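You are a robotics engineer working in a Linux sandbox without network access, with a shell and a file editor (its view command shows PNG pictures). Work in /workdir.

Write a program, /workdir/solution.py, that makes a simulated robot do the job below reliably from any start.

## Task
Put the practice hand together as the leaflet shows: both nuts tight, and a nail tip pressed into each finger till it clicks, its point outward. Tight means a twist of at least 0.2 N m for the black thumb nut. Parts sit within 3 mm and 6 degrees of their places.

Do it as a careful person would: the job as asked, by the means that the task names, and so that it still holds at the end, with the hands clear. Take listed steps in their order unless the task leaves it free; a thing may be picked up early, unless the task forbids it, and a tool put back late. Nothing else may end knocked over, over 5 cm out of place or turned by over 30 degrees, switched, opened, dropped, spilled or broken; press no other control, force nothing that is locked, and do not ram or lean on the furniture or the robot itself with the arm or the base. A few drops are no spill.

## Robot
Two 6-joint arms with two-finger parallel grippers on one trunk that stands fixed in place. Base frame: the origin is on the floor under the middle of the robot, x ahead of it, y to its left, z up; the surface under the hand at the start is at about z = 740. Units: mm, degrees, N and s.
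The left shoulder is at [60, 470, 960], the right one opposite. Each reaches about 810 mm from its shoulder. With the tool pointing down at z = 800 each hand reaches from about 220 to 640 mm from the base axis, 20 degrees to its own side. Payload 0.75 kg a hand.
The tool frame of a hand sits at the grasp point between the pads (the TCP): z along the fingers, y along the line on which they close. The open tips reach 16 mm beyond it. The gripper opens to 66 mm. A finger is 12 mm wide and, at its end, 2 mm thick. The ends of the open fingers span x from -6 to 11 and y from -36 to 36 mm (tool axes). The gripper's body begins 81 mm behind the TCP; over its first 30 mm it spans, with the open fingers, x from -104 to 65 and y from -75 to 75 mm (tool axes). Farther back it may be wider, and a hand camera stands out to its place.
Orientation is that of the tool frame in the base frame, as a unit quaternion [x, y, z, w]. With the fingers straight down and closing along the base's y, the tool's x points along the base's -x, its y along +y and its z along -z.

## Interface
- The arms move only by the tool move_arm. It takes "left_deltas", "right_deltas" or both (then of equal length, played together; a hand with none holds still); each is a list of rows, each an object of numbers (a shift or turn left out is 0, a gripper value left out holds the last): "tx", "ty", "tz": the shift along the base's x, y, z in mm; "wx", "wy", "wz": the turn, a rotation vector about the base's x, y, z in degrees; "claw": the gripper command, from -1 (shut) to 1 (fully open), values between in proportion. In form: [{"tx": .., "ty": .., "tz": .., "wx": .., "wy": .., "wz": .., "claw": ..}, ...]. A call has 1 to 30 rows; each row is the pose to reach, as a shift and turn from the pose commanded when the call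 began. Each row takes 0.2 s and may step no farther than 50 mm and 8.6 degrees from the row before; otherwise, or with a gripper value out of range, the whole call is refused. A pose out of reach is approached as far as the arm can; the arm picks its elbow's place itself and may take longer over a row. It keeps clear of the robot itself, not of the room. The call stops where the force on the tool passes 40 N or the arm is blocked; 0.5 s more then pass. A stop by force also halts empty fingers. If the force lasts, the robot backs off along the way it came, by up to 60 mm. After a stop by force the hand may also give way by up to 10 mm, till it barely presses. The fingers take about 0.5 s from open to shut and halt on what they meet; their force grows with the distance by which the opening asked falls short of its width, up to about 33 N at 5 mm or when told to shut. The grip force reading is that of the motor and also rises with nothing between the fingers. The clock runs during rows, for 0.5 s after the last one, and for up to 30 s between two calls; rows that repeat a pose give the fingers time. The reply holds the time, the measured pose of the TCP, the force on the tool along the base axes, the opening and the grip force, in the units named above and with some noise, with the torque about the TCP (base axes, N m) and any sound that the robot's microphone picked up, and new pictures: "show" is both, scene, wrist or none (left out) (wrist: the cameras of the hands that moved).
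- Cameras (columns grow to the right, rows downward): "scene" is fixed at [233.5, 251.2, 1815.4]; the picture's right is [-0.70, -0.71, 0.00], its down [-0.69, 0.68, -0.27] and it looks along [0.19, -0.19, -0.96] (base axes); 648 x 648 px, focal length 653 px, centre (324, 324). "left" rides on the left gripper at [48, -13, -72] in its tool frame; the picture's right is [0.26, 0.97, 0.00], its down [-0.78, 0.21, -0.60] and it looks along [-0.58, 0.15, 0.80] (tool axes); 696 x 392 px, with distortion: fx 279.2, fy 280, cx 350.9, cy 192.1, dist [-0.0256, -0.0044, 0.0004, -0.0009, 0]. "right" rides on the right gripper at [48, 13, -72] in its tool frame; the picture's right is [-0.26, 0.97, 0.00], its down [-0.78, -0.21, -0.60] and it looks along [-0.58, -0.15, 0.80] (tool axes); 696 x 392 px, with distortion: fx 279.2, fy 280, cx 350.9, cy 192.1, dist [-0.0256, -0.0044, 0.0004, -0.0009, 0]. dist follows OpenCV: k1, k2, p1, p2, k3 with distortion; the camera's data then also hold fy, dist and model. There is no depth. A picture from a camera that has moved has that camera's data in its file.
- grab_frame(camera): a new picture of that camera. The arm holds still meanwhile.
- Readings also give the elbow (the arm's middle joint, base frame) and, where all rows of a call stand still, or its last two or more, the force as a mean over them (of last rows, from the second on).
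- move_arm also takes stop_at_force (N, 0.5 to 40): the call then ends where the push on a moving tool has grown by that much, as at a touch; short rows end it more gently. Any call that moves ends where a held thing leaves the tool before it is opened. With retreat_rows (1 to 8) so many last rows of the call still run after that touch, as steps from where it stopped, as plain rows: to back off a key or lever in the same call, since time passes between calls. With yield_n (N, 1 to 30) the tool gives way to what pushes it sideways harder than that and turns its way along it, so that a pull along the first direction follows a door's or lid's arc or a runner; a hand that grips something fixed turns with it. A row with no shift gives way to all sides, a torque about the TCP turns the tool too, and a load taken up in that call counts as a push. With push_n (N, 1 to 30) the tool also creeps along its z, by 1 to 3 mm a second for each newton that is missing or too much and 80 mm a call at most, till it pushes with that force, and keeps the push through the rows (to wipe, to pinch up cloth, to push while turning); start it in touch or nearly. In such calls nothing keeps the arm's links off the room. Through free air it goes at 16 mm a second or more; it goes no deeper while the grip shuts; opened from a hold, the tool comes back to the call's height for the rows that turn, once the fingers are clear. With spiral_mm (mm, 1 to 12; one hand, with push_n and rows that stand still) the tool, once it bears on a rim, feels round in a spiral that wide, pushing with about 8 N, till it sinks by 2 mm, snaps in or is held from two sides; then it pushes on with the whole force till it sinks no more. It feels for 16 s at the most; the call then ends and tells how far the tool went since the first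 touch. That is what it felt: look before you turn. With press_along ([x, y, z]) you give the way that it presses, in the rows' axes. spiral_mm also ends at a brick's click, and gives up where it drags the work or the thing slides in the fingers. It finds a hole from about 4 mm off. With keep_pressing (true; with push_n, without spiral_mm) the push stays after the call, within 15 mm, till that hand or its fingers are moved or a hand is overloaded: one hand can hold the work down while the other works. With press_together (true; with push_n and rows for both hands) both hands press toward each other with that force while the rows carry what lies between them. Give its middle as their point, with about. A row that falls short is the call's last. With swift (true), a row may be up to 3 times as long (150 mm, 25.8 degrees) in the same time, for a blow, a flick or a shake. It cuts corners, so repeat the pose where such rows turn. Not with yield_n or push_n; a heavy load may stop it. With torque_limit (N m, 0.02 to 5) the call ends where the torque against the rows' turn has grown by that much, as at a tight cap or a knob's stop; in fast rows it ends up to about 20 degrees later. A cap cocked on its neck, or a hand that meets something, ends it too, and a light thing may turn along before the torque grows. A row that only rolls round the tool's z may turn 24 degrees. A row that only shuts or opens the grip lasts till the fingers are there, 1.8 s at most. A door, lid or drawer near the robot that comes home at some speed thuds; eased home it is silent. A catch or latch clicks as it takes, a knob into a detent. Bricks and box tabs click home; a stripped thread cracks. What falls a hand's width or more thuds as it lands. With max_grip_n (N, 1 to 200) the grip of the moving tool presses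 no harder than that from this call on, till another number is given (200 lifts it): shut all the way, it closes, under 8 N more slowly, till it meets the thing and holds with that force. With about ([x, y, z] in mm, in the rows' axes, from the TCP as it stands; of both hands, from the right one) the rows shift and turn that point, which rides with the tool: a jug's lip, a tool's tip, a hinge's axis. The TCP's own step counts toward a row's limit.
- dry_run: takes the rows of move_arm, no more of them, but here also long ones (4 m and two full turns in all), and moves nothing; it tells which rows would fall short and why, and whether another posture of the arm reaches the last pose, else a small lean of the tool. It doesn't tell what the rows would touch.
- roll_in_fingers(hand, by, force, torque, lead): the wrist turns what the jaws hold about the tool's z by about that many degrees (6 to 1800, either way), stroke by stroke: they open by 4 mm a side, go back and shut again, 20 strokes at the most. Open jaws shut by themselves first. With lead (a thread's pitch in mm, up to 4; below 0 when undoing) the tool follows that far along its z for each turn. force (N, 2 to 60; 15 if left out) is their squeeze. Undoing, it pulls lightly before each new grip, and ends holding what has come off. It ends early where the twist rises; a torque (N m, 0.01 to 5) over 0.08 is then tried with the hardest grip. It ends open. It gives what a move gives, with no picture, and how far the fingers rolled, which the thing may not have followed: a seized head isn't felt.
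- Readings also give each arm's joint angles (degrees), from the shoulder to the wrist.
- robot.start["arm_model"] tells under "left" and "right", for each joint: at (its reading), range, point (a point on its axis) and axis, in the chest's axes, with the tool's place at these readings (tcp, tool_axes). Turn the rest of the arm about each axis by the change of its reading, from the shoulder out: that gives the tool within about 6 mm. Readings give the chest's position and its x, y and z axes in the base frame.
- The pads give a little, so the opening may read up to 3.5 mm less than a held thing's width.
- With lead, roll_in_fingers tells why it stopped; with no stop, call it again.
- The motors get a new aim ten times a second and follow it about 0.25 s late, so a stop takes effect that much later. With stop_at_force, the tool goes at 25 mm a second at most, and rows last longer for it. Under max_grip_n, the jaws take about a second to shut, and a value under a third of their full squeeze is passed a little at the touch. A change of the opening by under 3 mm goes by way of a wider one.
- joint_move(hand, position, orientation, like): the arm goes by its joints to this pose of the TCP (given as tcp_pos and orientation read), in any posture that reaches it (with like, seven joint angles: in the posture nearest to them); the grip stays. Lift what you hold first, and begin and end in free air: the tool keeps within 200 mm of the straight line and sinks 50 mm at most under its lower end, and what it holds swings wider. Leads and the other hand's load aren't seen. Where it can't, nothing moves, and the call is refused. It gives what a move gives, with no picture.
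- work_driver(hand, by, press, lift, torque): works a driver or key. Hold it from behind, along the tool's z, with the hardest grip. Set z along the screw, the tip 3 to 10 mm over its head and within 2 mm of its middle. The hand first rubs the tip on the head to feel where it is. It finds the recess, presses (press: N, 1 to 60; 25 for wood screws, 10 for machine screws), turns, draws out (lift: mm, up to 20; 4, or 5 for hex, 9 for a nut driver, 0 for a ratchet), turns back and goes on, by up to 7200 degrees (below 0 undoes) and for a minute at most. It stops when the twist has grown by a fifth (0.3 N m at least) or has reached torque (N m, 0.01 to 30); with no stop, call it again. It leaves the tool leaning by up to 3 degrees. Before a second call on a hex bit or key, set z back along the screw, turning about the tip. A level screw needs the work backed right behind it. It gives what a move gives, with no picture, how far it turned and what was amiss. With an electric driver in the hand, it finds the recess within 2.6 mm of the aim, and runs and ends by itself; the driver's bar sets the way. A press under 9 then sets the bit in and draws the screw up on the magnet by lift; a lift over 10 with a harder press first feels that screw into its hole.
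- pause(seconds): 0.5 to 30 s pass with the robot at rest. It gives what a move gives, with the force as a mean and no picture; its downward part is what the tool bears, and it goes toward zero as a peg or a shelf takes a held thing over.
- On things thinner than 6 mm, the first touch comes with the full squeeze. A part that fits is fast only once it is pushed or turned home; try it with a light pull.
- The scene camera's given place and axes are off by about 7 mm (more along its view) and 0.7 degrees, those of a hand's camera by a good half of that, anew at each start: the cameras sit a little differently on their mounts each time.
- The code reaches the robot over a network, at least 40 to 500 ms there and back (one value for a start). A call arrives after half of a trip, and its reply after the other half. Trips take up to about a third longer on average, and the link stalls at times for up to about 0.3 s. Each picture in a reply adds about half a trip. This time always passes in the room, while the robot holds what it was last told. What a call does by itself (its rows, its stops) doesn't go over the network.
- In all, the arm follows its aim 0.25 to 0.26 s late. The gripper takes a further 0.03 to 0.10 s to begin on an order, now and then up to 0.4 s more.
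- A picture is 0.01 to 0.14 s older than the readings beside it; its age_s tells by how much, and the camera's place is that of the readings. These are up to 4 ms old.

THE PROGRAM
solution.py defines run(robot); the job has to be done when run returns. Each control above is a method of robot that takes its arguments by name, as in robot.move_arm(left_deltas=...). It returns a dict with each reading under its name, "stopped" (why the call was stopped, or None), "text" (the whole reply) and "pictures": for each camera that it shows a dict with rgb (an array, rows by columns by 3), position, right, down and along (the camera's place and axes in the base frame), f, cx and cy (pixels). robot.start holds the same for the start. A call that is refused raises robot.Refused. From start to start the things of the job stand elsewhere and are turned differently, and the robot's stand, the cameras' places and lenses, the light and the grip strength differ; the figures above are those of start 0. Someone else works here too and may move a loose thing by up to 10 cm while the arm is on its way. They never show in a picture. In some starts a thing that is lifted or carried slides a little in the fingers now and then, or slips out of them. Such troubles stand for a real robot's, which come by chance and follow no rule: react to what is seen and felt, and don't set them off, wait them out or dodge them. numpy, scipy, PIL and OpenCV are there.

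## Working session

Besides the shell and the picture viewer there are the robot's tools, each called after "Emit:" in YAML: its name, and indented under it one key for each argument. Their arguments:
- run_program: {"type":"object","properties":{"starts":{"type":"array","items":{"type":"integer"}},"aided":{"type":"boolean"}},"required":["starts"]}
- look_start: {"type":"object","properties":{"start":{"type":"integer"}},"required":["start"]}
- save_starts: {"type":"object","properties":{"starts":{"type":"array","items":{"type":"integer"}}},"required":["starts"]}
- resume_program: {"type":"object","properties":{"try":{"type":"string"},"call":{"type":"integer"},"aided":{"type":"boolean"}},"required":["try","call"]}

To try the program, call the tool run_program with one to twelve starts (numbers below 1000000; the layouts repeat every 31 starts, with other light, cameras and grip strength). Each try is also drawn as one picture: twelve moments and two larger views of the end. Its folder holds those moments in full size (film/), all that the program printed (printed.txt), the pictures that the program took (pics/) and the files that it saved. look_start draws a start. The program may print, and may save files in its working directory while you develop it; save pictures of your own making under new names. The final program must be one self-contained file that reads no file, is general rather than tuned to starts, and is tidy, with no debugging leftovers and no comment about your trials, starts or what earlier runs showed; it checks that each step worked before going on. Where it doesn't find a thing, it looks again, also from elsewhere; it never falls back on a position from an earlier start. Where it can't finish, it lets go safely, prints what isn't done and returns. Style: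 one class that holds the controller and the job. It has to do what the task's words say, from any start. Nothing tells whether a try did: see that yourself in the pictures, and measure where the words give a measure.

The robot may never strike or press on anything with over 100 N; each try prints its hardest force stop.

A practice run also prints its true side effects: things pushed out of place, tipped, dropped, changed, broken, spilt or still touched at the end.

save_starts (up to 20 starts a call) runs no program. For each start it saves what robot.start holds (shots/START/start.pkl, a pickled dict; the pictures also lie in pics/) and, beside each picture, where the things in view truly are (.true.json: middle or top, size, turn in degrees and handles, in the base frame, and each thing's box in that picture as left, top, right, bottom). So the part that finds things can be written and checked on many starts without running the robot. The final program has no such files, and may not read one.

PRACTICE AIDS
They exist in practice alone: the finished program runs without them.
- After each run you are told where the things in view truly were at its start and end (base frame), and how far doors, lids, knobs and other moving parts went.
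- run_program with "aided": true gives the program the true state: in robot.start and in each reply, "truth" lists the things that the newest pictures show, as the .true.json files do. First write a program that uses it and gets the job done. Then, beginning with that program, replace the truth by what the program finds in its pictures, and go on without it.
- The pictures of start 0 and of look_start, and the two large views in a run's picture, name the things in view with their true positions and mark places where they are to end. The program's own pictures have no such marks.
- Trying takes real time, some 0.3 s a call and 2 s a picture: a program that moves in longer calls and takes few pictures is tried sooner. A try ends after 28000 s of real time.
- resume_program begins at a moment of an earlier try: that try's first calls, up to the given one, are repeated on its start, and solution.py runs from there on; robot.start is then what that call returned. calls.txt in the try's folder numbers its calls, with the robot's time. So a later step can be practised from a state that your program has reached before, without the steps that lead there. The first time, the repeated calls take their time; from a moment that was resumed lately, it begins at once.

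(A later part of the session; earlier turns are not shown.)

```bash
cd /workdir/dev && cat p0_geom.py p1_arm.py p2_vision.py
```

```text
"""Assembles the practice hand with two arms, guided by the hand cameras.

Units are mm, degrees, N and s. A pose is a 4 x 4 matrix. A twist is a shift
followed by a rotation vector, both in base axes and about the pose's origin.
"""
from types import SimpleNamespace as Record

import cv2
import numpy as np
from scipy.spatial import ConvexHull
from scipy.spatial.transform import Rotation

cv2.setNumThreads(1)

# ---------------------------------------------------------------- poses

RAD = np.pi / 180
UP = np.array([0.0, 0.0, 1.0])
DOWN = np.diag([-1.0, 1.0, -1.0])
norm = np.linalg.norm


def turn(vector):
    return cv2.Rodrigues(np.asarray(vector, float) * RAD)[0]


def turn_vector(matrix):
    return Rotation.from_matrix(matrix).as_rotvec() / RAD


def rx(angle):
    return turn([angle, 0, 0])


def ry(angle):
    return turn([0, angle, 0])


def rz(angle):
    return turn([0, 0, angle])


def wrap(angle):
    return (angle + 180) % 360 - 180


def unit(vector):
    return vector / np.maximum(norm(vector, axis=-1, keepdims=True), 1e-9)


def pose(place=(0, 0, 0), axes=None):
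    result = np.eye(4)
    result[:3, 3] = place
    if axes is not None:
        result[:3, :3] = axes
    return result


def flat(x, y, z, yaw=0.0):
    return pose((x, y, z), rz(yaw))


def inverse(frame):
    return pose(-frame[:3, 3] @ frame[:3, :3], frame[:3, :3].T)


def carry(frame, points):
    return np.asarray(points, float) @ frame[:3, :3].T + frame[:3, 3]


def shifted(frame, shift):
    return pose(frame[:3, 3] + shift, frame[:3, :3])


def twisted(frame, twist):
    return pose(frame[:3, 3] + twist[:3], turn(twist[3:]) @ frame[:3, :3])


def twist_between(start, end):
    return np.r_[end[:3, 3] - start[:3, 3], turn_vector(end[:3, :3] @ start[:3, :3].T)]


def bearing(vector):
    return np.arctan2(vector[1], vector[0]) / RAD


def yaw_of(frame):
    return bearing(frame[:, 0])


def tilt_of(frame):
    return np.arccos(np.clip(frame[2, 2], -1, 1)) / RAD


def lever(offset):
    """Matrix that restates a twist about a point `offset` away from its origin."""
    result = np.eye(6)
    result[:3, 3:] = np.cross(np.eye(3), offset).T * RAD
    return result


def both(axes):
    """Matrix that restates a twist given in `axes` in base axes."""
    return np.kron(np.eye(2), axes[:3, :3])


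# ---------------------------------------------------------------- the arms

HANDS = ('left', 'right')
SIDE = {'left': 1, 'right': -1}
UPPER_ARM, FOREARM, HAND_LENGTH, ELBOW_CRANK = 305.9, 300.0, 199.7, 11.3
WRIST_REACH = 596
JOINT_RANGE = np.array([[-174, 174], [-100, 69.5], [26, 175], [-174, 174], [-100, 125], [-174, 174]])
EASY_RANGE = np.array([[-120, 120], [-60, 68], [30, 150], [-90, 90], [20, 118], [-168, 168]])
OUT_OF_REACH = 50


def chain(shoulder, joints):
    """Tool pose, joint axes and joint places. Joints 1, 4 and 6 count anticlockwise on both arms."""
    waist = rz(joints[0])
    forearm = waist @ ry(joints[1] + joints[2])
    wrist = forearm @ rz(joints[3])
    tool = wrist @ ry(joints[4]) @ rz(joints[5])
    elbow = shoulder + (waist @ ry(joints[1] + ELBOW_CRANK))[:, 2] * UPPER_ARM
    centre = elbow + forearm[:, 2] * FOREARM
    axes = np.array([UP, waist[:, 1], waist[:, 1], forearm[:, 2], wrist[:, 1], tool[:, 2]])
    places = np.array([shoulder, shoulder, elbow, centre, centre, centre])
    return pose(centre + tool[:, 2] * HAND_LENGTH, tool), axes, places


def jacobian(shoulder, joints):
    tool, axes, places = chain(shoulder, joints)
    return np.c_[np.cross(axes, tool[:3, 3] - places) * RAD, axes].T


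def wrist_centre(shoulder, tool):
    return tool[..., :3, 3] - tool[..., :3, 2] * HAND_LENGTH - shoulder


def joints_for(shoulder, tool):
    """Elbow-up joint angles for tool poses; the arm comes out straight where they are out of reach."""
    x, y, z = np.moveaxis(wrist_centre(shoulder, tool), -1, 0)
    cosine = (x * x + y * y + z * z - UPPER_ARM ** 2 - FOREARM ** 2) / (2 * UPPER_ARM * FOREARM)
    bend = np.arccos(np.clip(cosine, -1, 1))
    lift = np.arctan2(np.hypot(x, y), z) - np.arctan2(FOREARM * np.sin(bend), UPPER_ARM + FOREARM * np.cos(bend))
    waist = np.arctan2(y, x)
    pitch, swing = (lift + bend)[..., None], waist[..., None]
    outward = tool[..., 0, :3] * np.cos(swing) + tool[..., 1, :3] * np.sin(swing)
    sideways = tool[..., 1, :3] * np.cos(swing) - tool[..., 0, :3] * np.sin(swing)
    across = outward * np.cos(pitch) - tool[..., 2, :3] * np.sin(pitch)
    along = outward * np.sin(pitch) + tool[..., 2, :3] * np.cos(pitch)
    return np.stack([waist, lift - ELBOW_CRANK * RAD, bend + ELBOW_CRANK * RAD,
                     np.arctan2(sideways[..., 2], across[..., 2]), np.arccos(np.clip(along[..., 2], -1, 1)),
                     np.arctan2(along[..., 1], -along[..., 0])], axis=-1) / RAD


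def weight_torques(joints):
    """Rough torques (N m) that the arm's own weight puts on its joints."""
    tool, axes, places = chain(np.zeros(3), joints)
    masses = np.array([places[1:3].mean(axis=0), places[2:4].mean(axis=0), carry(tool, [-10, 0, -115])])
    borne = np.array([[1], [2], [5]]) >= np.arange(6)
    arms = masses[:, None] - places
    return np.array([7.8, 7.4, 8.8]) @ (borne * (arms[..., 0] * axes[:, 1] - arms[..., 1] * axes[:, 0])) / 1000


def joint_lag(joints, ways):
    """How far each joint's aim must lead it when it moves in the given ways (-1 to 1)."""
    torques = weight_torques(joints)
    friction = np.array([0.24, 0.1 + 0.065 * abs(torques[1]), 0.35, 0.15, 0.1, 0.3])
    return friction * ways - torques * [0, 0.14, 0.12, 0.6, 0.9, 0]


# An arm's errors: joint zeros, sag of the bending joints, twist of its base, twist of its camera.
ZEROS, SAG, BASE, MOUNT = slice(0, 6), slice(6, 10), slice(10, 16), slice(16, 22)
ERROR_SIGMAS = np.array([1, 1, 1, 3, 3, 3, 0.04, 0.1, 0.4, 0.4, 15, 15, 6, 0.4, 0.4, 1.5, 5, 5, 6, 0.5, 0.5, 0.5])


def joint_errors(errors, joints):
    return errors[ZEROS] + weight_torques(joints) * np.r_[0, errors[SAG], 0]


def base_error(shoulder, errors):
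    return twisted(pose(shoulder), errors[BASE]) @ pose(-shoulder)


def true_tool(shoulder, errors, joints):
    return base_error(shoulder, errors) @ chain(shoulder, joints + joint_errors(errors, joints))[0]


def read_joints(shoulder, errors, tool):
    """The joint readings at which the tool truly has this pose."""
    joints = joints_for(shoulder, inverse(base_error(shoulder, errors)) @ tool)
    return joints - joint_errors(errors, joints)


def strain(arm, tools):
    """What it costs an arm to take true tool poses: 0 with ease, about 1 stretched, OUT_OF_REACH or more."""
    tools = inverse(base_error(arm.shoulder, arm.errors)) @ tools
    joints = joints_for(arm.shoulder, tools) - arm.errors[ZEROS]
    reach = norm(wrist_centre(arm.shoulder, tools), axis=-1)
    barred = (reach > WRIST_REACH - 2) | ((joints < EASY_RANGE[:, 0]) | (joints > EASY_RANGE[:, 1])).any(axis=-1)
    near_stop = np.maximum(abs(joints[..., 5]) - 155, 0) / 15 + np.maximum(joints[..., 1] - 64, 0) / 5
    return (np.maximum(reach - 555, 0) / 30) ** 2 + near_stop + OUT_OF_REACH * barred


def sweep(shoulder, start, end):
    """A way between two tool poses that swings round the shoulder and never overturns the wrist."""
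    def describe(tool):
        centre = wrist_centre(shoulder, tool)
        local = rz(-bearing(centre)) @ tool[:3, :3] @ DOWN
        lean = unit(np.cross(UP, local[:, 2])) * tilt_of(local)
        roll = -joints_for(shoulder, tool)[5]
        spin = roll + wrap(yaw_of(turn(-lean) @ local) - roll)
        return np.r_[bearing(centre), norm(centre[:2]), tool[2, 3], spin, lean @ rz(spin)]

    first, last = describe(start), describe(end)

    def at(share):
        waist, radius, height, spin, *lean = first + (last - first) * share
        axes = rz(waist + spin) @ turn(lean) @ DOWN
        rise = height - axes[2, 2] * HAND_LENGTH - shoulder[2]
        radius = min(radius, np.sqrt(WRIST_REACH ** 2 - rise ** 2))
        return pose(shoulder + rz(waist) @ [radius, 0, rise] + axes[:, 2] * HAND_LENGTH, axes)

    return at


def straight(start, end):
    twist = twist_between(start, end)
    return lambda share: twisted(start, twist * share)


def steps_along(way, stride, swing=7.0):
    """Poses along a way, at most `stride` mm and `swing` degrees apart."""
    rough = [way(share) for share in np.linspace(0, 1, 7)]
    twists = np.array([twist_between(a, b) for a, b in zip(rough, rough[1:])])
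    count = int(6 * max(norm(twists[:, :3], axis=1).max() / stride, norm(twists[:, 3:], axis=1).max() / swing)) + 1
    return [way(share) for share in np.linspace(0, 1, count + 1)[1:]]


def tool_axes(heading, lean=0.0, cant=0.0):
    """Tool pointing down with its camera facing `heading`, leant forward and canted sideways."""
    return rz(heading) @ rx(cant) @ ry(-lean) @ DOWN




def camera_mount(arm, errors):
    return twisted(arm.mount, errors[MOUNT])


def camera_slopes(arm, errors, joints):
    """The hand camera's true pose, and its twist for a unit change of each of the arm's errors."""
    base = base_error(arm.shoulder, errors)
    tool, axes, places = chain(arm.shoulder, joints + joint_errors(errors, joints))
    camera = base @ tool @ camera_mount(arm, errors)
    axes = axes @ base[:3, :3].T
    by_joint = np.c_[np.cross(axes, camera[:3, 3] - carry(base, places)) * RAD, axes].T
    by_sag = (by_joint * weight_torques(joints))[:, 1:5]
    return camera, np.c_[by_joint, by_sag, lever(camera[:3, 3] - arm.shoulder), both(base @ tool)]
# ---------------------------------------------------------------- fitting shapes to pictures

TABLE, BLUE, WHITE, SKIN, PURPLE, RED, BLACK, HOLE, STEEL, JAW = range(10)
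TINTS = np.array([[170, 170, 170], [85, 115, 155], [200, 200, 200], [205, 160, 138], [105, 72, 150],
                  [165, 30, 38], [35, 35, 38], [25, 22, 22], [110, 110, 110], [18, 18, 18]], float)


def contrast_table():
    """For each pair of tints, the colour direction that tells them apart whatever the shading."""
    step = TINTS[:, None] - TINTS[None]
    grey = step.mean(axis=2, keepdims=True)
    dark = TINTS.max(axis=1) < 50
    share = np.where(dark[:, None] | dark[None], 1.0, 0.08)[..., None]
    table = unit(step - grey + share * grey + 1e-6)
    either_way = (norm(step - grey, axis=2) < 15) & (dark[:, None] == dark[None])
    table[either_way] = 3 ** -0.5
    return table, either_way


CONTRAST, EITHER_WAY = contrast_table()


def shape(*pieces):
    """A rigid body made of convex pieces, each given as (tint, corner points)."""
    planes, starts, ends, faces, owner = [], [], [], [], []
    for index, (_, points) in enumerate(pieces):
        hull = ConvexHull(points)
        starts.append(sum(map(len, planes)))
        planes.append(np.unique(hull.equations.round(4), axis=0))
        face, slot = np.nonzero(hull.neighbors > np.arange(len(hull.neighbors))[:, None])
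        pair = np.stack([hull.equations[face, :3], hull.equations[hull.neighbors[face, slot], :3]], axis=1)
        corners = np.stack([hull.simplices[face, (slot + 1) % 3], hull.simplices[face, (slot + 2) % 3]], axis=1)
        for (a, b), normals in zip(hull.points[corners], pair):
            if normals[0] @ normals[1] < 0.99999:
                cuts = np.linspace(a, b, int(norm(b - a) / 12) + 2)
                ends += zip(cuts[:-1], cuts[1:])
                faces += [normals] * (len(cuts) - 1)
                owner += [index] * (len(cuts) - 1)
    points = np.vstack([points for _, points in pieces])
    middle = (points.min(axis=0) + points.max(axis=0)) / 2
    return Record(pieces=pieces, planes=np.vstack(planes).astype(np.float32), starts=np.array(starts),
                  ends=np.array(ends), faces=np.array(faces), owner=np.array(owner),
                  tints=np.array([tint for tint, _ in pieces]), points=points,
                  samples=np.unique(np.reshape(ends, (-1, 3)).round(), axis=0),
                  middle=middle, half=np.ptp(points, axis=0) / 2, radius=norm(points - middle, axis=1).max())


def project(view, points):
    """Pixels and depths of points given in the base frame."""
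    local = (np.asarray(points, float) - view.pose[:3, 3]) @ view.pose[:3, :3]
    depth = local[..., 2]
    return local[..., :2] / np.maximum(depth, 1)[..., None] * view.focal + view.centre, depth


def rays(view, pixels):
    """Lines of sight through pixels, scaled to a depth of one."""
    plane = (np.asarray(pixels, float) - view.centre) / view.focal
    return np.concatenate([plane, np.ones_like(plane[..., :1])], axis=-1) @ view.pose[:3, :3].T


def on_level(view, pixels, height):
    sight = rays(view, pixels)
    reach = (height - view.pose[2, 3]) / np.minimum(sight[..., 2:], -1e-3)
    return view.pose[:3, 3] + sight * reach


def sample(image, pixels):
    pixels = np.asarray(pixels, np.float32)
    grid = pixels.reshape(len(pixels), -1, 2)
    return cv2.remap(image, grid, None, cv2.INTER_LINEAR).reshape(pixels.shape[:-1] + image.shape[2:])


def cast(view, pixels, bodies):
    """For each pixel: depth, body, piece and tint of the nearest of the (shape, pose) bodies."""
    sight, eye = rays(view, pixels), view.pose[:3, 3]
    heading = unit(sight)
    depth = np.full(len(sight), np.inf)
    body, piece, tint = np.full(len(sight), -1), np.full(len(sight), -1), np.full(len(sight), TABLE)
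    for index, (form, frame) in enumerate(bodies):
        offset = carry(frame, form.middle) - eye
        near = np.nonzero(offset @ offset - np.maximum(heading @ offset, 0) ** 2 < form.radius ** 2)[0]
        if not len(near):
            continue
        gap = -(form.planes[:, :3] @ carry(inverse(frame), eye) + form.planes[:, 3]).astype(np.float32)
        slope = (sight[near] @ frame[:3, :3]).astype(np.float32) @ form.planes[:, :3].T
        slope[slope == 0] = 1e-9
        reach = gap / slope
        enter = np.maximum.reduceat(np.where(slope < 0, reach, 0), form.starts, axis=1)
        leave = np.minimum.reduceat(np.where(slope > 0, reach, 1e9), form.starts, axis=1)
        enter[enter >= leave] = np.inf
        closer = enter.min(axis=1) < depth[near]
        near, first = near[closer], enter.argmin(axis=1)[closer]
        depth[near], body[near], piece[near] = enter.min(axis=1)[closer], index, first
        tint[near] = form.tints[first]
    return depth, body, piece, tint


def outline(view, form, frame, others, count=260):
    """Points on the edges of a body that ought to show in the picture, or None."""
    eye = carry(inverse(frame), view.pose[:3, 3])
    facing = np.einsum('ijk,ik->ij', form.faces, unit(eye - form.ends[:, 0]))
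    rim = (facing[:, 0] > 0) != (facing[:, 1] > 0)
    sharp = np.einsum('ij,ij->i', form.faces[:, 0], form.faces[:, 1]) < 0.3
    crease = sharp & (facing.min(axis=1) > 0) & (form.faces[:, :, 2].max(axis=1) > 0.9)
    crease &= ~np.isin(form.tints[form.owner], (HOLE, JAW, STEEL))
    corners, depth = project(view, carry(frame, form.ends))
    size = np.array(view.rgb.shape[1::-1])
    framed = ((corners > -30) & (corners < size + 30)).all(axis=(1, 2)) & (depth.min(axis=1) > 20)
    chosen = np.nonzero((rim | crease) & framed)[0]
    if not len(chosen):
        return None
    length = norm(corners[chosen, 1] - corners[chosen, 0], axis=1) + 1e-9
    total = np.cumsum(length)
    marks = np.arange(0.5, total[-1], max(2.0, total[-1] / count))
    if not len(marks):
        return None
    slot = np.searchsorted(total, marks)
    edge, part = chosen[slot], ((total[slot] - marks) / length[slot])[:, None]
    points = form.ends[edge, 0] * part + form.ends[edge, 1] * (1 - part)
    pixels, depth = project(view, carry(frame, points))
    normal = unit(corners[edge, 1] - corners[edge, 0]) @ [[0, 1], [-1, 0]]
    faces = form.faces[edge]
    top = faces[np.arange(len(edge)), faces[:, :, 2].argmax(axis=1)]
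    outward = faces.sum(axis=1) - crease[edge, None] * 2 * top
    beyond = project(view, carry(frame, points + 0.1 * outward))[0] - pixels
    normal *= np.where((beyond * normal).sum(axis=1) < 0, -1, 1)[:, None]
    found = cast(view, np.vstack([pixels - 0.4 * normal, pixels + 1.5 * normal]), [(form, frame)] + others)
    (_, far), (body, next_body), (piece, next_piece), (tint, next_tint) = (np.split(a, 2) for a in found)
    same_piece = (next_body == 0) & (next_piece == piece)
    keep = (body == 0) & (piece == form.owner[edge]) & (crease[edge] == same_piece)
    keep &= same_piece | (far > depth - 4)
    keep &= same_piece | (tint != next_tint) | (far > depth + 6)
    keep &= sample(view.clear, pixels) > 0.99
    if keep.sum() < 6:
        return None
    return Record(points=points[keep], pixels=pixels[keep], normal=normal[keep], piece=piece[keep],
                  tint=tint[keep], colour=CONTRAST[tint, next_tint][keep],
                  faint=EITHER_WAY[tint, next_tint][keep])


def peaks(response, steps, floor):
    """Places and heights of the three best maxima of each row."""
    left, middle, right = response[:, :-2], response[:, 1:-1], response[:, 2:]
    height = np.where((middle > left) & (middle >= right) & (middle > floor), middle, 0)
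    place = steps[1:-1] + 0.5 * (right - left) / np.maximum(2 * middle - left - right, 1e-6) * (steps[1] - steps[0])
    best = np.argsort(-height, axis=1)[:, :3]
    height, place = np.take_along_axis(height, best, 1), np.take_along_axis(place, best, 1)
    return np.where(height > 0, place, 1e3), height


def cross_sections(view, marks, span, sides):
    """Steps across each mark, the colours met there and whether the picture is clear there."""
    steps = np.arange(-span - 1.5, span + 1.6, 0.5)
    across = marks.pixels[:, None] + steps[:, None] * marks.normal[:, None]
    along = (marks.normal @ [[0, 1], [-1, 0]])[:, None]
    colours = sum(sample(view.rgb, across + side * along) for side in sides) / len(sides)
    return steps, colours, sample(view.clear, across) > 0.99


def find_edges(view, marks, span):
    """Looks across each mark for the colour step that belongs there."""
    steps, colours, clear = cross_sections(view, marks, span, (-1, 0, 1))
    profile = np.einsum('ijk,ik->ij', colours, marks.colour)
    drop = profile[:, :-4] + profile[:, 1:-3] - profile[:, 3:-1] - profile[:, 4:]
    drop = np.where(marks.faint[:, None], abs(drop), drop) * clear[:, 2:-2]
    marks.offset, height = peaks(drop, steps[2:-2], 7.0)
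    marks.trust = np.minimum(height / 20, 1) * (height / np.maximum(height[:, :1], 1e-6)) ** 1.5
    marks.trust *= np.where(marks.faint, 0.6, 1)[:, None]
    return marks


def equations(view, marks, frame, about, width):
    """Normal equations for the twist about a point that puts a body's marks on the edges found."""
    rows = np.arange(len(marks.points))
    points = carry(frame, marks.points)
    pixels, depth = project(view, points)
    miss = marks.offset - ((pixels - marks.pixels) * marks.normal).sum(axis=1)[:, None]
    weight = marks.trust / (1 + (miss / width) ** 2) ** 2
    best = weight.argmax(axis=1)
    marks.miss = miss[rows, best]
    plane = (pixels - view.centre) / view.focal
    pull = np.c_[marks.normal, -(marks.normal * plane).sum(axis=1)] @ view.pose[:3, :3].T
    pull *= (view.focal / np.maximum(depth, 20))[:, None]
    slopes = np.c_[pull, np.cross(points - about, pull) * RAD]
    weighted = slopes.T * weight[rows, best] * min(1, 120 / len(rows)) / max(1, width) ** 2
    return weighted @ slopes, weighted @ marks.miss


def fit(views, form, prior, spread, others=(), spans=(10, 4, 2.5)):
    """Fits a body to pictures. `spread` is the covariance of the prior pose's twist."""
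    frame, stiffness = prior, np.linalg.inv(spread)
    for span in spans:
        seen = [(view, outline(view, form, frame, list(others))) for view in views]
        seen = [(view, find_edges(view, marks, span)) for view, marks in seen if marks]
        if not seen:
            return Record(pose=prior, spread=spread, score=0.0, count=0)
        for width in span * np.array([0.9, 0.6, 0.45, 0.35]):
            terms = [equations(view, marks, frame, frame[:3, 3], width) for view, marks in seen]
            certainty, pull = map(sum, zip(*terms))
            frame = twisted(frame, np.linalg.solve(certainty + stiffness,
                                                   pull + stiffness @ twist_between(frame, prior)))
    miss, tint, faint = (np.concatenate([getattr(marks, name) for _, marks in seen])
                         for name in ('miss', 'tint', 'faint'))
    weights = np.where(faint, 0.4, 1) / np.sqrt(np.bincount(tint)[tint])
    return Record(pose=frame, spread=np.linalg.inv(certainty + stiffness), count=len(miss),
                  score=np.average(1 / (1 + (miss / 1.2) ** 4), weights=weights))


def loose(*sigmas):
    return np.diag(np.square(sigmas, dtype=float))


def lens_maps(picture):
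    """Where each pixel of the undistorted picture lies in the raw one."""
    height, width = picture['rgb'].shape[:2]
    focal, cx, cy = picture['f'], picture['cx'], picture['cy']
    raw = np.array([[focal, 0, cx], [0, picture.get('fy', focal), cy], [0, 0, 1]])
    ideal = np.array([[focal, 0, cx], [0, focal, cy], [0, 0, 1]])
    bend = np.array(picture.get('dist', np.zeros(5)), float)
    return cv2.initUndistortRectifyMap(raw, bend, None, ideal, (width, height), cv2.CV_32FC1)


def camera_pose(picture):
    left, _, right = np.linalg.svd(np.array([picture['right'], picture['down'], picture['along']], float).T)
    return pose(picture['position'], left @ right)


def white_balance(rgb):
    """Channel gains that make the table and the other greyish things grey."""
    colours = cv2.blur(rgb.astype(np.float32), (5, 5))[::4, ::4].reshape(-1, 3) + 1
    colours = colours[(colours[:, 1] > 90) & (colours.max(axis=1) < 235)]
    cast_of = np.log(colours / colours[:, 1:2])
    middle = np.array([0.05, 0, -0.1])
    for radius in (0.2, 0.1, 0.06):
        near = norm(cast_of - middle, axis=1) < radius
        if near.any():
            middle = np.median(cast_of[near], axis=0)
    return np.exp(-middle).astype(np.float32)


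def make_view(picture, maps, gains):
    rgb = cv2.remap(picture['rgb'].astype(np.float32) * gains, *maps, cv2.INTER_CUBIC)
    clear = np.zeros(rgb.shape[:2], np.float32)
    clear[3:-3, 3:-3] = 1
    return Record(rgb=cv2.GaussianBlur(rgb, (0, 0), 0.6), clear=clear, pose=camera_pose(picture),
                  focal=float(picture['f']), centre=np.array([picture['cx'], picture['cy']]) - 0.5)
```

```bash
cd /workdir/dev && cat p3_models.py p4_find.py p5_plan.py
```

```text
# ---------------------------------------------------------------- the things and their places
# A part's own frame has its origin in the middle of its underside and x toward the fingertips.

TABLE_TOP, MAT_TOP = 740.0, 746.0
MAT_SIZE, GRID_SIZE, GRID_CELLS = np.array([298.0, 778.5]), np.array([277.2, 757.6]), (14, 38)
TABLE_FRONT, TABLE_BACK, TABLE_SIDE = -200, 215, 640
STUDS, PINS, POST = [(-93, 10), (-27, 10)], [(82, -40), (82, 60)], (-2, -70)
PEGS = [(7, -36, -50), (59, -33, -15), (59, -11, -4.5), (59, 11, 5), (59, 33, 16.5)]
# Length, width and length of the white tang.
FINGERS = {'thumb': (82.5, 22, 36), 'long finger': (105.5, 19.2, 24), 'medium finger': (93.5, 18.3, 24),
           'short finger': (80.5, 16.2, 24)}


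def circle(radius, x=0.0, y=0.0, sides=24):
    angles = np.arange(sides) * 2 * np.pi / sides
    return np.c_[x + radius * np.cos(angles), y + radius * np.sin(angles)]


def oblong(length, width, x=0.0, y=0.0, yaw=0.0):
    corners = np.array([[1, 1], [-1, 1], [-1, -1], [1, -1]]) * [length / 2, width / 2]
    return corners @ rz(yaw)[:2, :2].T + [x, y]


def prism(plan, *heights):
    return np.vstack([np.c_[plan, np.full(len(plan), z)] for z in heights])


def block(length, width, height, bevel):
    return np.vstack([prism(oblong(length, width), bevel, height - bevel),
                      prism(oblong(length - 2 * bevel, width - 2 * bevel), 0, height)])


def hole(plan, height):
    return HOLE, np.vstack([prism(plan, height + 0.02), np.r_[plan.mean(axis=0), height - 0.3]])


def section(x, width, low, high):
    """A finger's cross-section: a box with well rounded corners."""
    ring = circle(1, sides=16) @ rz(11.25)[:2, :2]
    ring = np.sign(ring) * (abs(ring) / ring.max()) ** 0.62
    return np.c_[np.full(16, x), ring * [width / 2, (high - low) / 2] + [0, (high + low) / 2]]


def finger_shape(length, width, tang):
    root, tip, bed = -length / 2, length / 2, 0.93 * width
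    return shape((SKIN, np.vstack([section(root + tang, width, 0, 17.8), section(tip - 24, bed, 0, 14)])),
                 (SKIN, np.vstack([section(tip - 24, bed, 0, 11.2), section(tip - 9, 0.98 * bed, 0, 11.2),
                                   section(tip - 3, 0.78 * bed, 0.4, 11.1), section(tip, 0.38 * bed, 0.8, 11.1)])),
                 (WHITE, prism(oblong(tang + 1, 13.2, root + (tang + 1) / 2), 0, 8.1)),
                 hole(oblong(12.4, 4.3, root + 10), 8.1), hole(oblong(8.2, 3.0, tip - 12.5), 11.2))


def shell_pieces(top, *levels):
    """The outline and holes that both shells share, from (height, inset) levels."""
    wrist, hand = [], []
    for z, inset in levels:
        wrist += [prism(circle(10 - inset, x, y, 12), z) for x in (-59.1, -25) for y in (-18.3, 18.3)]
        hand += [prism(circle(10 - inset, 58.8, y, 12), z) for y in (-36.3, 36.3)]
        hand += [[(x, y - inset * np.sign(y), z) for x, y in
                  ((-31.4, 28.3), (5, 43.7), (17, 46.3), (-30.7, -28.3), (-4.6, -43.3), (5.4, -46.3))]]
    return [(SKIN, np.vstack(wrist)), (SKIN, np.vstack(hand))] + [hole(circle(3.35, x, 0, 12), top) for x in (-47, 19)]


def nail_shape():
    """The origin is where the peg leaves the shell."""
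    half = np.array([[-11, 1.2], [-8.8, 5.6], [-5.8, 6.9], [1.2, 7], [7.2, 6.7], [12.2, 5.3], [16.2, 2.7], [17.8, 0.7]])
    plan = np.vstack([half, half * [1, -1]])
    return shape((RED, np.vstack([prism(plan, 0, 2.7), prism(plan * [0.7, 0.3] + [1, 0], 4)])),
                 (RED, prism(oblong(8, 3), -6, 0.5)))


def disc_shape(tint, radius, height):
    bore = circle(3.35, sides=12)
    return shape((tint, prism(circle(radius), 0, height)), hole(bore, height), (HOLE, -hole(bore, 0)[1]))


MAT = shape((BLUE, prism(oblong(*MAT_SIZE), -6, 0)))
HOLDER = shape((STEEL, prism(oblong(18.5, 10.2), -12, -0.1)))
HOLDER_PLACES = [flat(-46.8, -150 - 50 * index, 12, 180) for index in range(5)]
FORMS = {
    'rest': shape((WHITE, block(241.7, 179.6, 12, 1.7)), (PURPLE, prism(circle(13.9, *POST), 12, 39)),
                  *[(STEEL, prism(circle(2.95, *place, 12), 12, 75)) for place in STUDS],
                  *[(STEEL, prism(circle(2.95, *place, 12), 12, 23.2)) for place in PINS]),
    'palm': shape(*shell_pieces(18.1, (0, 2.3), (2, 0), (10, 0)), (SKIN, prism(oblong(104.2, 43.2, -13, 2.6), 5, 18.1)),
                  *[(WHITE, prism(oblong(12, 4, *peg), 10, 16.8)) for peg in PEGS]),
    'dome': shape(*shell_pieces(14, (0, 0.2), (7.5, 0.2), (11, 1.7), (14, 6.7))),
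    'bolster': shape((PURPLE, block(135.5, 47.9, 28, 1.4))),
    **{name: finger_shape(*size) for name, size in FINGERS.items()},
    'riser': disc_shape(WHITE, 14.05, 18),
    'nut': disc_shape(BLACK, 12.85, 13),
    'nail': nail_shape(),
}
ROUND = ('riser', 'nut')

# The gripper in its tool frame. A jaw's y counts from the inside of its tip.
TIP = np.array([2.8, 0.0, 16.0])
BLADE = np.array([[x, y, 16] for x in (-1.9, 7.6) for y in (0.15, 2.3)] +
                 [[x, y, -38] for x in (-21.1, 19.6) for y in (5.4, 23.5)])
JAW_BASE = np.vstack([BLADE[4:], [[x, y, z] for x, z in ((25.7, -44.4), (29, -49), (29.4, -55), (23, -70), (-36, -80))
                                  for y in (7.5, 25)]])
JAWS = [(shape((JAW, BLADE * [1, side, 1])), side) for side in (1, -1)]
JAW_BASES = [(shape((JAW, JAW_BASE * [1, side, 1])), side) for side in (1, -1)]
GRIPPER = shape((JAW, prism(oblong(169, 150, -19.5), -125, -81)), (JAW, prism(oblong(52, 72, 57), -105, -60)))


def jaw_bodies(tool, opening, pieces):
    return [(form, tool @ pose([0, side * opening / 2, 0])) for form, side in pieces]


def gripper_bodies(tool, opening):
    return jaw_bodies(tool, opening, JAWS + JAW_BASES) + [(GRIPPER, tool)]


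# ---------------------------------------------------------------- finding things

VIEW_SLACK = loose(0.3, 0.3, 0.3, 0.07, 0.07, 0.07)
CELL = 1.5
MAP_CORNER = np.array([TABLE_FRONT - 20, -TABLE_SIDE])
MAP_SHAPE = (int(2 * TABLE_SIDE / CELL), int((TABLE_BACK + 70 - TABLE_FRONT) / CELL))


def colour_classes(rgb):
    """How much each pixel looks like blue, white, skin, purple and red, from 0 to 1."""
    red, green, blue = np.moveaxis(np.log(np.maximum(rgb, 0) + 12), -1, 0)

    def above(value, limit):
        return np.clip(0.5 + (value - limit) / 0.08, 0, 1)

    classes = {BLUE: above(blue - red, 0.26) * above(green - red, 0.07), RED: above(red - green, 0.72),
               PURPLE: above(red - green, 0.1) * above(blue - green, 0.22) * above(blue - red, -0.1)}
    classes[RED] *= 1 - classes[PURPLE]
    classes[SKIN] = above(red - green, 0.125) * above(red - blue, 0.2) * (1 - classes[RED])
    classes[WHITE] = np.clip(1 - sum(classes.values()), 0, 1)
    return classes


def find_mat(view):
    """The pose of the middle of the mat's top, from a picture that shows most of it."""
    blue = colour_classes(view.rgb * np.float32([1.1, 1, 1]))[BLUE] * (view.rgb[..., 2] > 50)
    cells = np.stack(np.meshgrid(np.arange(-400, 400, 5), np.arange(-700, 700, 5), 0), axis=-1)[:, :, 0]
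    best, guess = 0.2, None
    for yaw in range(-30, 31, 2):
        frame = flat(500, 0, MAT_TOP, yaw)
        share = cv2.blur(sample(blue, project(view, carry(frame, cells))[0]), tuple((MAT_SIZE / 5).astype(int)))
        if share.max() > best:
            best, guess = share.max(), frame @ pose(cells.reshape(-1, 3)[share.argmax()])
    if guess is None:
        return None
    return fit([view], MAT, guess, loose(40, 40, 0.001, 0.001, 0.001, 4), spans=(25, 10, 5)).pose


def grid_marks(view, mat, span):
    """Marks on the lines printed on the mat, with the light ridges found beside them."""
    points, ways = [], []
    for axis in (0, 1):
        ticks = [np.linspace(-size / 2, size / 2, 2 * cells + 1)[int(index == axis)::2]
                 for index, (size, cells) in enumerate(zip(GRID_SIZE, GRID_CELLS))]
        points.append(np.stack(np.meshgrid(*ticks, 0), axis=-1).reshape(-1, 3))
        ways.append(np.tile(np.eye(3)[axis], (len(points[-1]), 1)))
    points, ways = np.vstack(points), np.vstack(ways)
    pixels, depth = project(view, carry(mat, points))
    steep = unit(view.pose[:3, 3] - carry(mat, points))[:, 2] > 0.6
    keep = steep & (depth > 30) & (sample(view.clear, pixels) > 0.99)
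    if keep.sum() < 10:
        return None
    along = project(view, carry(mat, points + ways))[0] - pixels
    marks = Record(points=points[keep], pixels=pixels[keep], normal=unit(along[keep]) @ [[0, 1], [-1, 0]])
    steps, colours, clear = cross_sections(view, marks, span, np.linspace(-5, 5, 7))
    light = colours.mean(axis=2)
    bare = ((colour_classes(colours)[BLUE] > 0.5) & clear).all(axis=1, keepdims=True)
    ridge = light[:, 3:-3] - (light[:, :-6] + light[:, 6:]) / 2
    marks.offset, height = peaks(ridge * bare, steps[3:-3], 1.0)
    marks.trust = np.minimum(height / 5, 1) * height / np.maximum(height[:, :1], 1e-6)
    return marks


def calibrate(arm, views, mat, span, with_grid=False):
    """Adjusts an arm's errors till its jaws and the mat lie in its pictures where they show."""
    mat_marks, jaw_marks = [], []
    for view in views:
        close = Record(**vars(view))
        close.pose, close.clear = camera_mount(arm, arm.errors), np.ones_like(view.clear)
        for form, frame in jaw_bodies(pose(), view.opening, JAWS):
            marks = outline(close, form, frame, jaw_bodies(pose(), view.opening, JAW_BASES), 100)
            if marks:
                jaw_marks.append((close, find_edges(close, marks, min(span, 4) if mat is not None else span), frame))
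        place_view(view, arm)
        if mat is not None:
            marks = outline(view, MAT, mat, [])
            lines = with_grid and grid_marks(view, mat, span)
            mat_marks += [(view, found) for found in (marks and find_edges(view, marks, span), lines) if found]
    for width in span * np.array([0.9, 0.6, 0.45, 0.35]):
        terms = []
        for view, marks, frame in jaw_marks:
            view.pose = camera_mount(arm, arm.errors)
            slopes = np.eye(len(arm.errors))[MOUNT]
            terms.append((slopes, len(jaw_marks) * loose(0.2, 0.2, 0.2, 0.2, 0.2, 0.2),
                          *equations(view, marks, frame, view.pose[:3, 3], width if mat is None else 1.2)))
        for view, marks in mat_marks:
            view.pose, slopes = camera_slopes(arm, arm.errors, view.joints)
            terms.append((slopes, VIEW_SLACK, *equations(view, marks, mat, view.pose[:3, 3], width)))
        certainty = np.diag(ERROR_SIGMAS ** -2)
        pull = -certainty @ arm.errors
        for slopes, slack, own_certainty, own_pull in terms:
            damped = slopes.T @ np.linalg.inv(np.eye(6) + own_certainty @ slack)
            certainty, pull = certainty + damped @ own_certainty @ slopes, pull - damped @ own_pull
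        arm.errors += np.linalg.solve(certainty, pull)
    return np.mean([np.mean(abs(marks.miss[marks.trust[:, 0] > 0.5]) < 1.5) for _, marks in mat_marks
                    if marks.trust.max() > 0.5] or 0)


def place_view(view, arm):
    """Gives a hand camera's picture its true pose, and blanks the jaws in it."""
    view.tool = true_tool(arm.shoulder, arm.errors, view.joints)
    view.pose = view.tool @ camera_mount(arm, arm.errors)
    covered = np.ones(view.clear.shape, np.uint8)
    covered[1:-1, 1:-1] = 0
    for form, frame in jaw_bodies(view.tool, view.opening, JAWS + JAW_BASES):
        corners = project(view, carry(frame, form.points))[0]
        cv2.fillConvexPoly(covered, cv2.convexHull(corners.round().astype(np.int32)), 1)
    view.clear = 1 - cv2.dilate(covered, np.ones((7, 7), np.uint8)).astype(np.float32)


def ground_under(mat, points):
    """Height of the mat or the table under each point."""
    local = carry(inverse(mat), points)[..., :2]
    return np.where((abs(local) < MAT_SIZE / 2).all(axis=-1), MAT_TOP, TABLE_TOP)


def colour_maps(views, mat, height):
    """The table from above, as a map for each tint: 1 where it shows, -1 where it doesn't, 0 unseen."""
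    cells = np.stack(np.meshgrid(*map(np.arange, MAP_SHAPE[::-1])), axis=-1) * CELL + MAP_CORNER
    points = carry(mat, np.dstack([cells, np.zeros(MAP_SHAPE)]))
    points[..., 2] = cv2.blur(ground_under(mat, points), (15, 15)) + height
    maps, total = {}, np.full(MAP_SHAPE, 1e-12, np.float32)
    for view in views:
        pixels, depth = project(view, points)
        sight = points - view.pose[:3, 3]
        floor = cells[..., 0] - sight @ mat[:3, 0] * height / sight[..., 2] < TABLE_FRONT
        seen = (sample(view.clear, pixels) > 0.99) & (depth > 30)
        weight = (seen * (-sight[..., 2] / norm(sight, axis=2)) ** 16 * (200 / sight[..., 2]) ** 4).astype(np.float32)
        rgb = sample(view.rgb, pixels)
        classes = colour_classes(rgb)
        classes[SKIN] *= ~floor
        light = rgb.max(axis=2) + 5
        for tint, size, limit in ((HOLE, 7, 0.25), (BLACK, 27, 0.3)):
            around = cv2.morphologyEx(light, cv2.MORPH_CLOSE, np.ones((size, size), np.uint8))
            classes[tint] = np.clip((1 - light / around - limit) / 0.2, 0, 1)
        classes[BLACK] *= 1 - classes[BLUE] - classes[PURPLE] - classes[RED]
        classes[WHITE] *= 1 - classes[BLACK]
        for tint, share in classes.items():
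            maps[tint] = maps.get(tint, 0) + weight * (2 * share - 1)
        total += weight
    return {tint: (votes / total).astype(np.float32) for tint, votes in maps.items()}


def stencils(form, axes, cell):
    """Weights over a body seen from above, for each tint. They sum to one on a perfect match."""
    half = int((norm(form.points[:, :2], axis=1).max() + 9) / cell)
    canvas = np.zeros((2 * half + 1, 2 * half + 1), np.uint8)
    for tint, points in sorted(form.pieces, key=lambda piece: (piece[1] @ axes[2]).max()):
        corners = ((points @ axes[:2].T / cell + half) * 16).round().astype(np.int32)
        cv2.fillConvexPoly(canvas, cv2.convexHull(corners), int(tint), shift=4)
    masks = {tint: canvas == tint for tint in set(form.tints) - {STEEL}}
    weights = {tint: mask / np.sqrt(mask.sum()) for tint, mask in masks.items() if mask.any()}
    ring = (cv2.dilate(canvas, np.ones((7, 7), np.uint8)) > 0) & (canvas == 0)
    if form is not FORMS['riser']:
        weights[form.tints[0]] -= ring / np.sqrt(ring.sum())
    total = sum(abs(weight).sum() for weight in weights.values())
    return {tint: (weight / total).astype(np.float32) for tint, weight in weights.items()}


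def likely_places(maps, mat, kind, count):
    """The poses on the table at which a kind of thing matches the colour maps best."""
    form = FORMS[kind]
    coarse = 1 + int(form.radius / 65)
    maps = {tint: np.ascontiguousarray(cv2.blur(maps[tint], (coarse | 1,) * 2)[::coarse, ::coarse])
            for tint in set(form.tints) - {STEEL}}
    best, heading = 0, 0
    for yaw in range(0, 360, 360 if kind in ROUND else 6):
        score = sum(cv2.filter2D(maps[tint], -1, weights, borderType=cv2.BORDER_CONSTANT)
                    for tint, weights in stencils(form, rz(yaw), CELL * coarse).items())
        best, heading = np.maximum(best, score), np.where(score > best, yaw, heading)
    places = []
    while len(places) < count and best.max() > 0.4:
        row, column = np.unravel_index(best.argmax(), best.shape)
        places.append(mat @ flat(*(np.array([column, row]) * CELL * coarse + MAP_CORNER), 0, heading[row, column]))
        cv2.circle(best, (int(column), int(row)), 13, 0, -1)
    return places


def lying_poses(form, mat, frame):
    """The ways in which a body may lie here, flat or tipped over the mat's edge, each with its spread."""
    points = carry(frame, form.points)
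    ways = [(shifted(frame, UP * (ground - points[:, 2].min())), loose(6, 6, 0.5, 0.3, 0.3, 6))
            for ground in np.unique(ground_under(mat, points))]
    if len(ways) == 1:
        return ways
    middle = carry(frame, form.middle)
    local = carry(inverse(mat), middle)[:2]
    axis = np.argmax(abs(local) - MAT_SIZE / 2)
    outward = mat[:3, axis] * np.sign(local[axis])
    overhang = abs(local[axis]) - MAT_SIZE[axis] / 2
    extent = ((points - middle) @ outward).max()
    ways = [way for way, possible in zip(ways, (overhang > extent - 6, overhang < 0.2 * extent + 4)) if possible]
    for lying in {max(extent + overhang + change, 9) for change in ((-6, 0) if extent < 25 else (0,))}:
        if lying > 0.6 * extent:
            axes = turn(np.cross(UP, outward) * np.arcsin((MAT_TOP - TABLE_TOP) / lying) / RAD)
            tipped = pose(middle, axes) @ shifted(frame, -middle)
            lowest = carry(tipped, form.points)[:, 2].min()
            ways.append((shifted(tipped, UP * (TABLE_TOP - lowest)), loose(6, 6, 1.2, 6, 6, 6)))
    return ways


def best_views(views, form, frame, count):
    """The pictures that show a body best."""
    def worth(view):
        pixels, depth = project(view, carry(frame, form.points))
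        shown = ((sample(view.clear, pixels) > 0.99) & (depth > 20)).mean()
        sight = view.pose[:3, 3] - frame[:3, 3]
        return shown ** 2 * sight[2] / norm(sight) ** 2

    return [view for view in sorted(views, key=worth, reverse=True)[:count] if worth(view) > 0]


def gap(first, second, enough=25.0):
    """About how far apart two (shape, pose) bodies are; below zero if they overlap."""
    apart = norm(carry(first[1], first[0].middle) - carry(second[1], second[0].middle))
    if apart > first[0].radius + second[0].radius + enough:
        return enough
    least = enough
    for (form, frame), (other, other_frame) in ((first, second), (second, first)):
        points = carry(inverse(other_frame) @ frame, form.samples)
        points = points[(abs(points - other.middle) < other.half + least).all(axis=1)]
        if len(points):
            heights = points @ other.planes[:, :3].T + other.planes[:, 3]
            least = min(least, np.maximum.reduceat(heights, other.starts, axis=1).min())
    return least


# ---------------------------------------------------------------- the leaflet's steps and the grips

def leaflet_steps():
    """Each step seats a part on the rest or on an earlier step's part, from `entry` mm above its seat.

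    `mouth` is the point of the part that has to meet its mate, and `span` how far its holes lie from there.
    """
    def step(name, kind, seat, entry, base=None, mouth=0.0, span=8.0):
        return Record(name=name, kind=kind, seat=seat, entry=entry, base=base, mouth=np.array([mouth, 0, 0]),
                      span=span, part=None)

    risers = [step(f'{name} riser', 'riser', flat(*stud, 12), 63.5) for name, stud in zip(('rear', 'front'), STUDS)]
    bolster = step('bolster', 'bolster', flat(82, 10, 12, 90), 11.5, span=50)
    palm = step('palm shell', 'palm', flat(-46, 10, 30), 45.5, mouth=-14, span=33)
    dome = step('domed shell', 'dome', flat(-46, 10, 48), 27.5, mouth=-14, span=33)
    nuts = [step(f'{name} nut', 'nut', flat(*stud, 62), 13.5) for name, stud in zip(('rear', 'front'), STUDS)]
    fingers, nails = [], []
    for (x, y, yaw), name, kind in zip(
            PEGS, ('thumb', 'index finger', 'middle finger', 'ring finger', 'little finger'),
            ('thumb', 'medium finger', 'long finger', 'medium finger', 'short finger')):
        half = FINGERS[kind][0] / 2
        fingers.append(step(name, kind, flat(x, y, 10, yaw) @ flat(half - 10, 0, 0), 7.5, palm, mouth=10 - half))
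        nails.append(step(f'nail of the {name}', 'nail', flat(half - 12.5, 0, 11.2), 6, fingers[-1]))
    return risers + [bolster, palm] + fingers + [dome] + nuts + nails


# Where the jaws' tips may pinch a part: point, direction along the jaws, width, and cost.
PINCHES = {
    'riser': [((0, 0, 8), yaw, 28, 0) for yaw in range(0, 180, 15)],
    'nut': [((0, 0, 6), yaw, 25.5, 0) for yaw in range(0, 180, 15)],
    'bolster': [((x, 0, 14), 0, 48, abs(x) / 40) for x in (0, -22, 22, -45, 45)],
    'palm': [((-40, 0, 5.5), 0, 56.5, 0), ((-52, 0, 5.5), 0, 56.5, 0.6), ((0, 2.6, 14), 0, 43.2, 0.6),
             ((25, 2.6, 14), 0, 43.2, 1)],
    'dome': [((-40, 0, 5), 0, 56.5, 0), ((-52, 0, 5), 0, 56.5, 0.6)],
    'thumb': [((6, 0, 8), 0, 22, 0)],
    'long finger': [((x, 0, 8), 0, 19, abs(x) / 30) for x in (-2, 12, -16)],
    'medium finger': [((x, 0, 8), 0, 18, abs(x) / 30) for x in (-1, 11, -13)],
    'short finger': [((x, 0, 8), 0, 16, abs(x) / 30) for x in (0, 7, -7)],
    'nail': [((-0.5, 0, 0.5), 0, 14, 0)],
}


def grips_for(kind):
    """All grips on an upright part: tool poses in its frame, with their widths and costs."""
    leans = (0, -10, 10, -18, 18) + (() if kind == 'nail' else (-25, 25, -31, 31, -37, 37, 43))
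    cants = (0, -9, 9, -18, 18, -27, 27) if kind in FINGERS else (0, -9, 9, -16, 16) if kind == 'bolster' else (0,)
    rows = [(pose(point, tool_axes(yaw + flip, lean, cant)) @ pose(-TIP), width,
             cost + (lean / (15 if kind == 'nail' else 28)) ** 2 + abs(cant) / 6 + 0.4 * (flip and kind in FINGERS))
            for point, yaw, width, cost in PINCHES[kind] for flip in (0, 180) for lean in leans for cant in cants]
    return Record(**dict(zip(('tools', 'widths', 'costs'), map(np.array, zip(*rows)))))


GRIPS = {kind: grips_for(kind) for kind in PINCHES}

# Where an arm looks first: point on its half of the mat, distance, heading of the camera, opening of the jaws.
SURVEY = [(-110, 400, 290, 0, 66), (-90, 470, 280, -70, 20), (90, 470, 290, -110, 66), (60, 360, 250, -160, 20),
          (-60, 300, 270, -100, 20), (110, 240, 290, -50, 20), (-110, 170, 250, -20, 66), (90, 120, 270, -110, 20),
          (-120, 30, 290, -140, 20), (70, 0, 310, -190, 20)]
```

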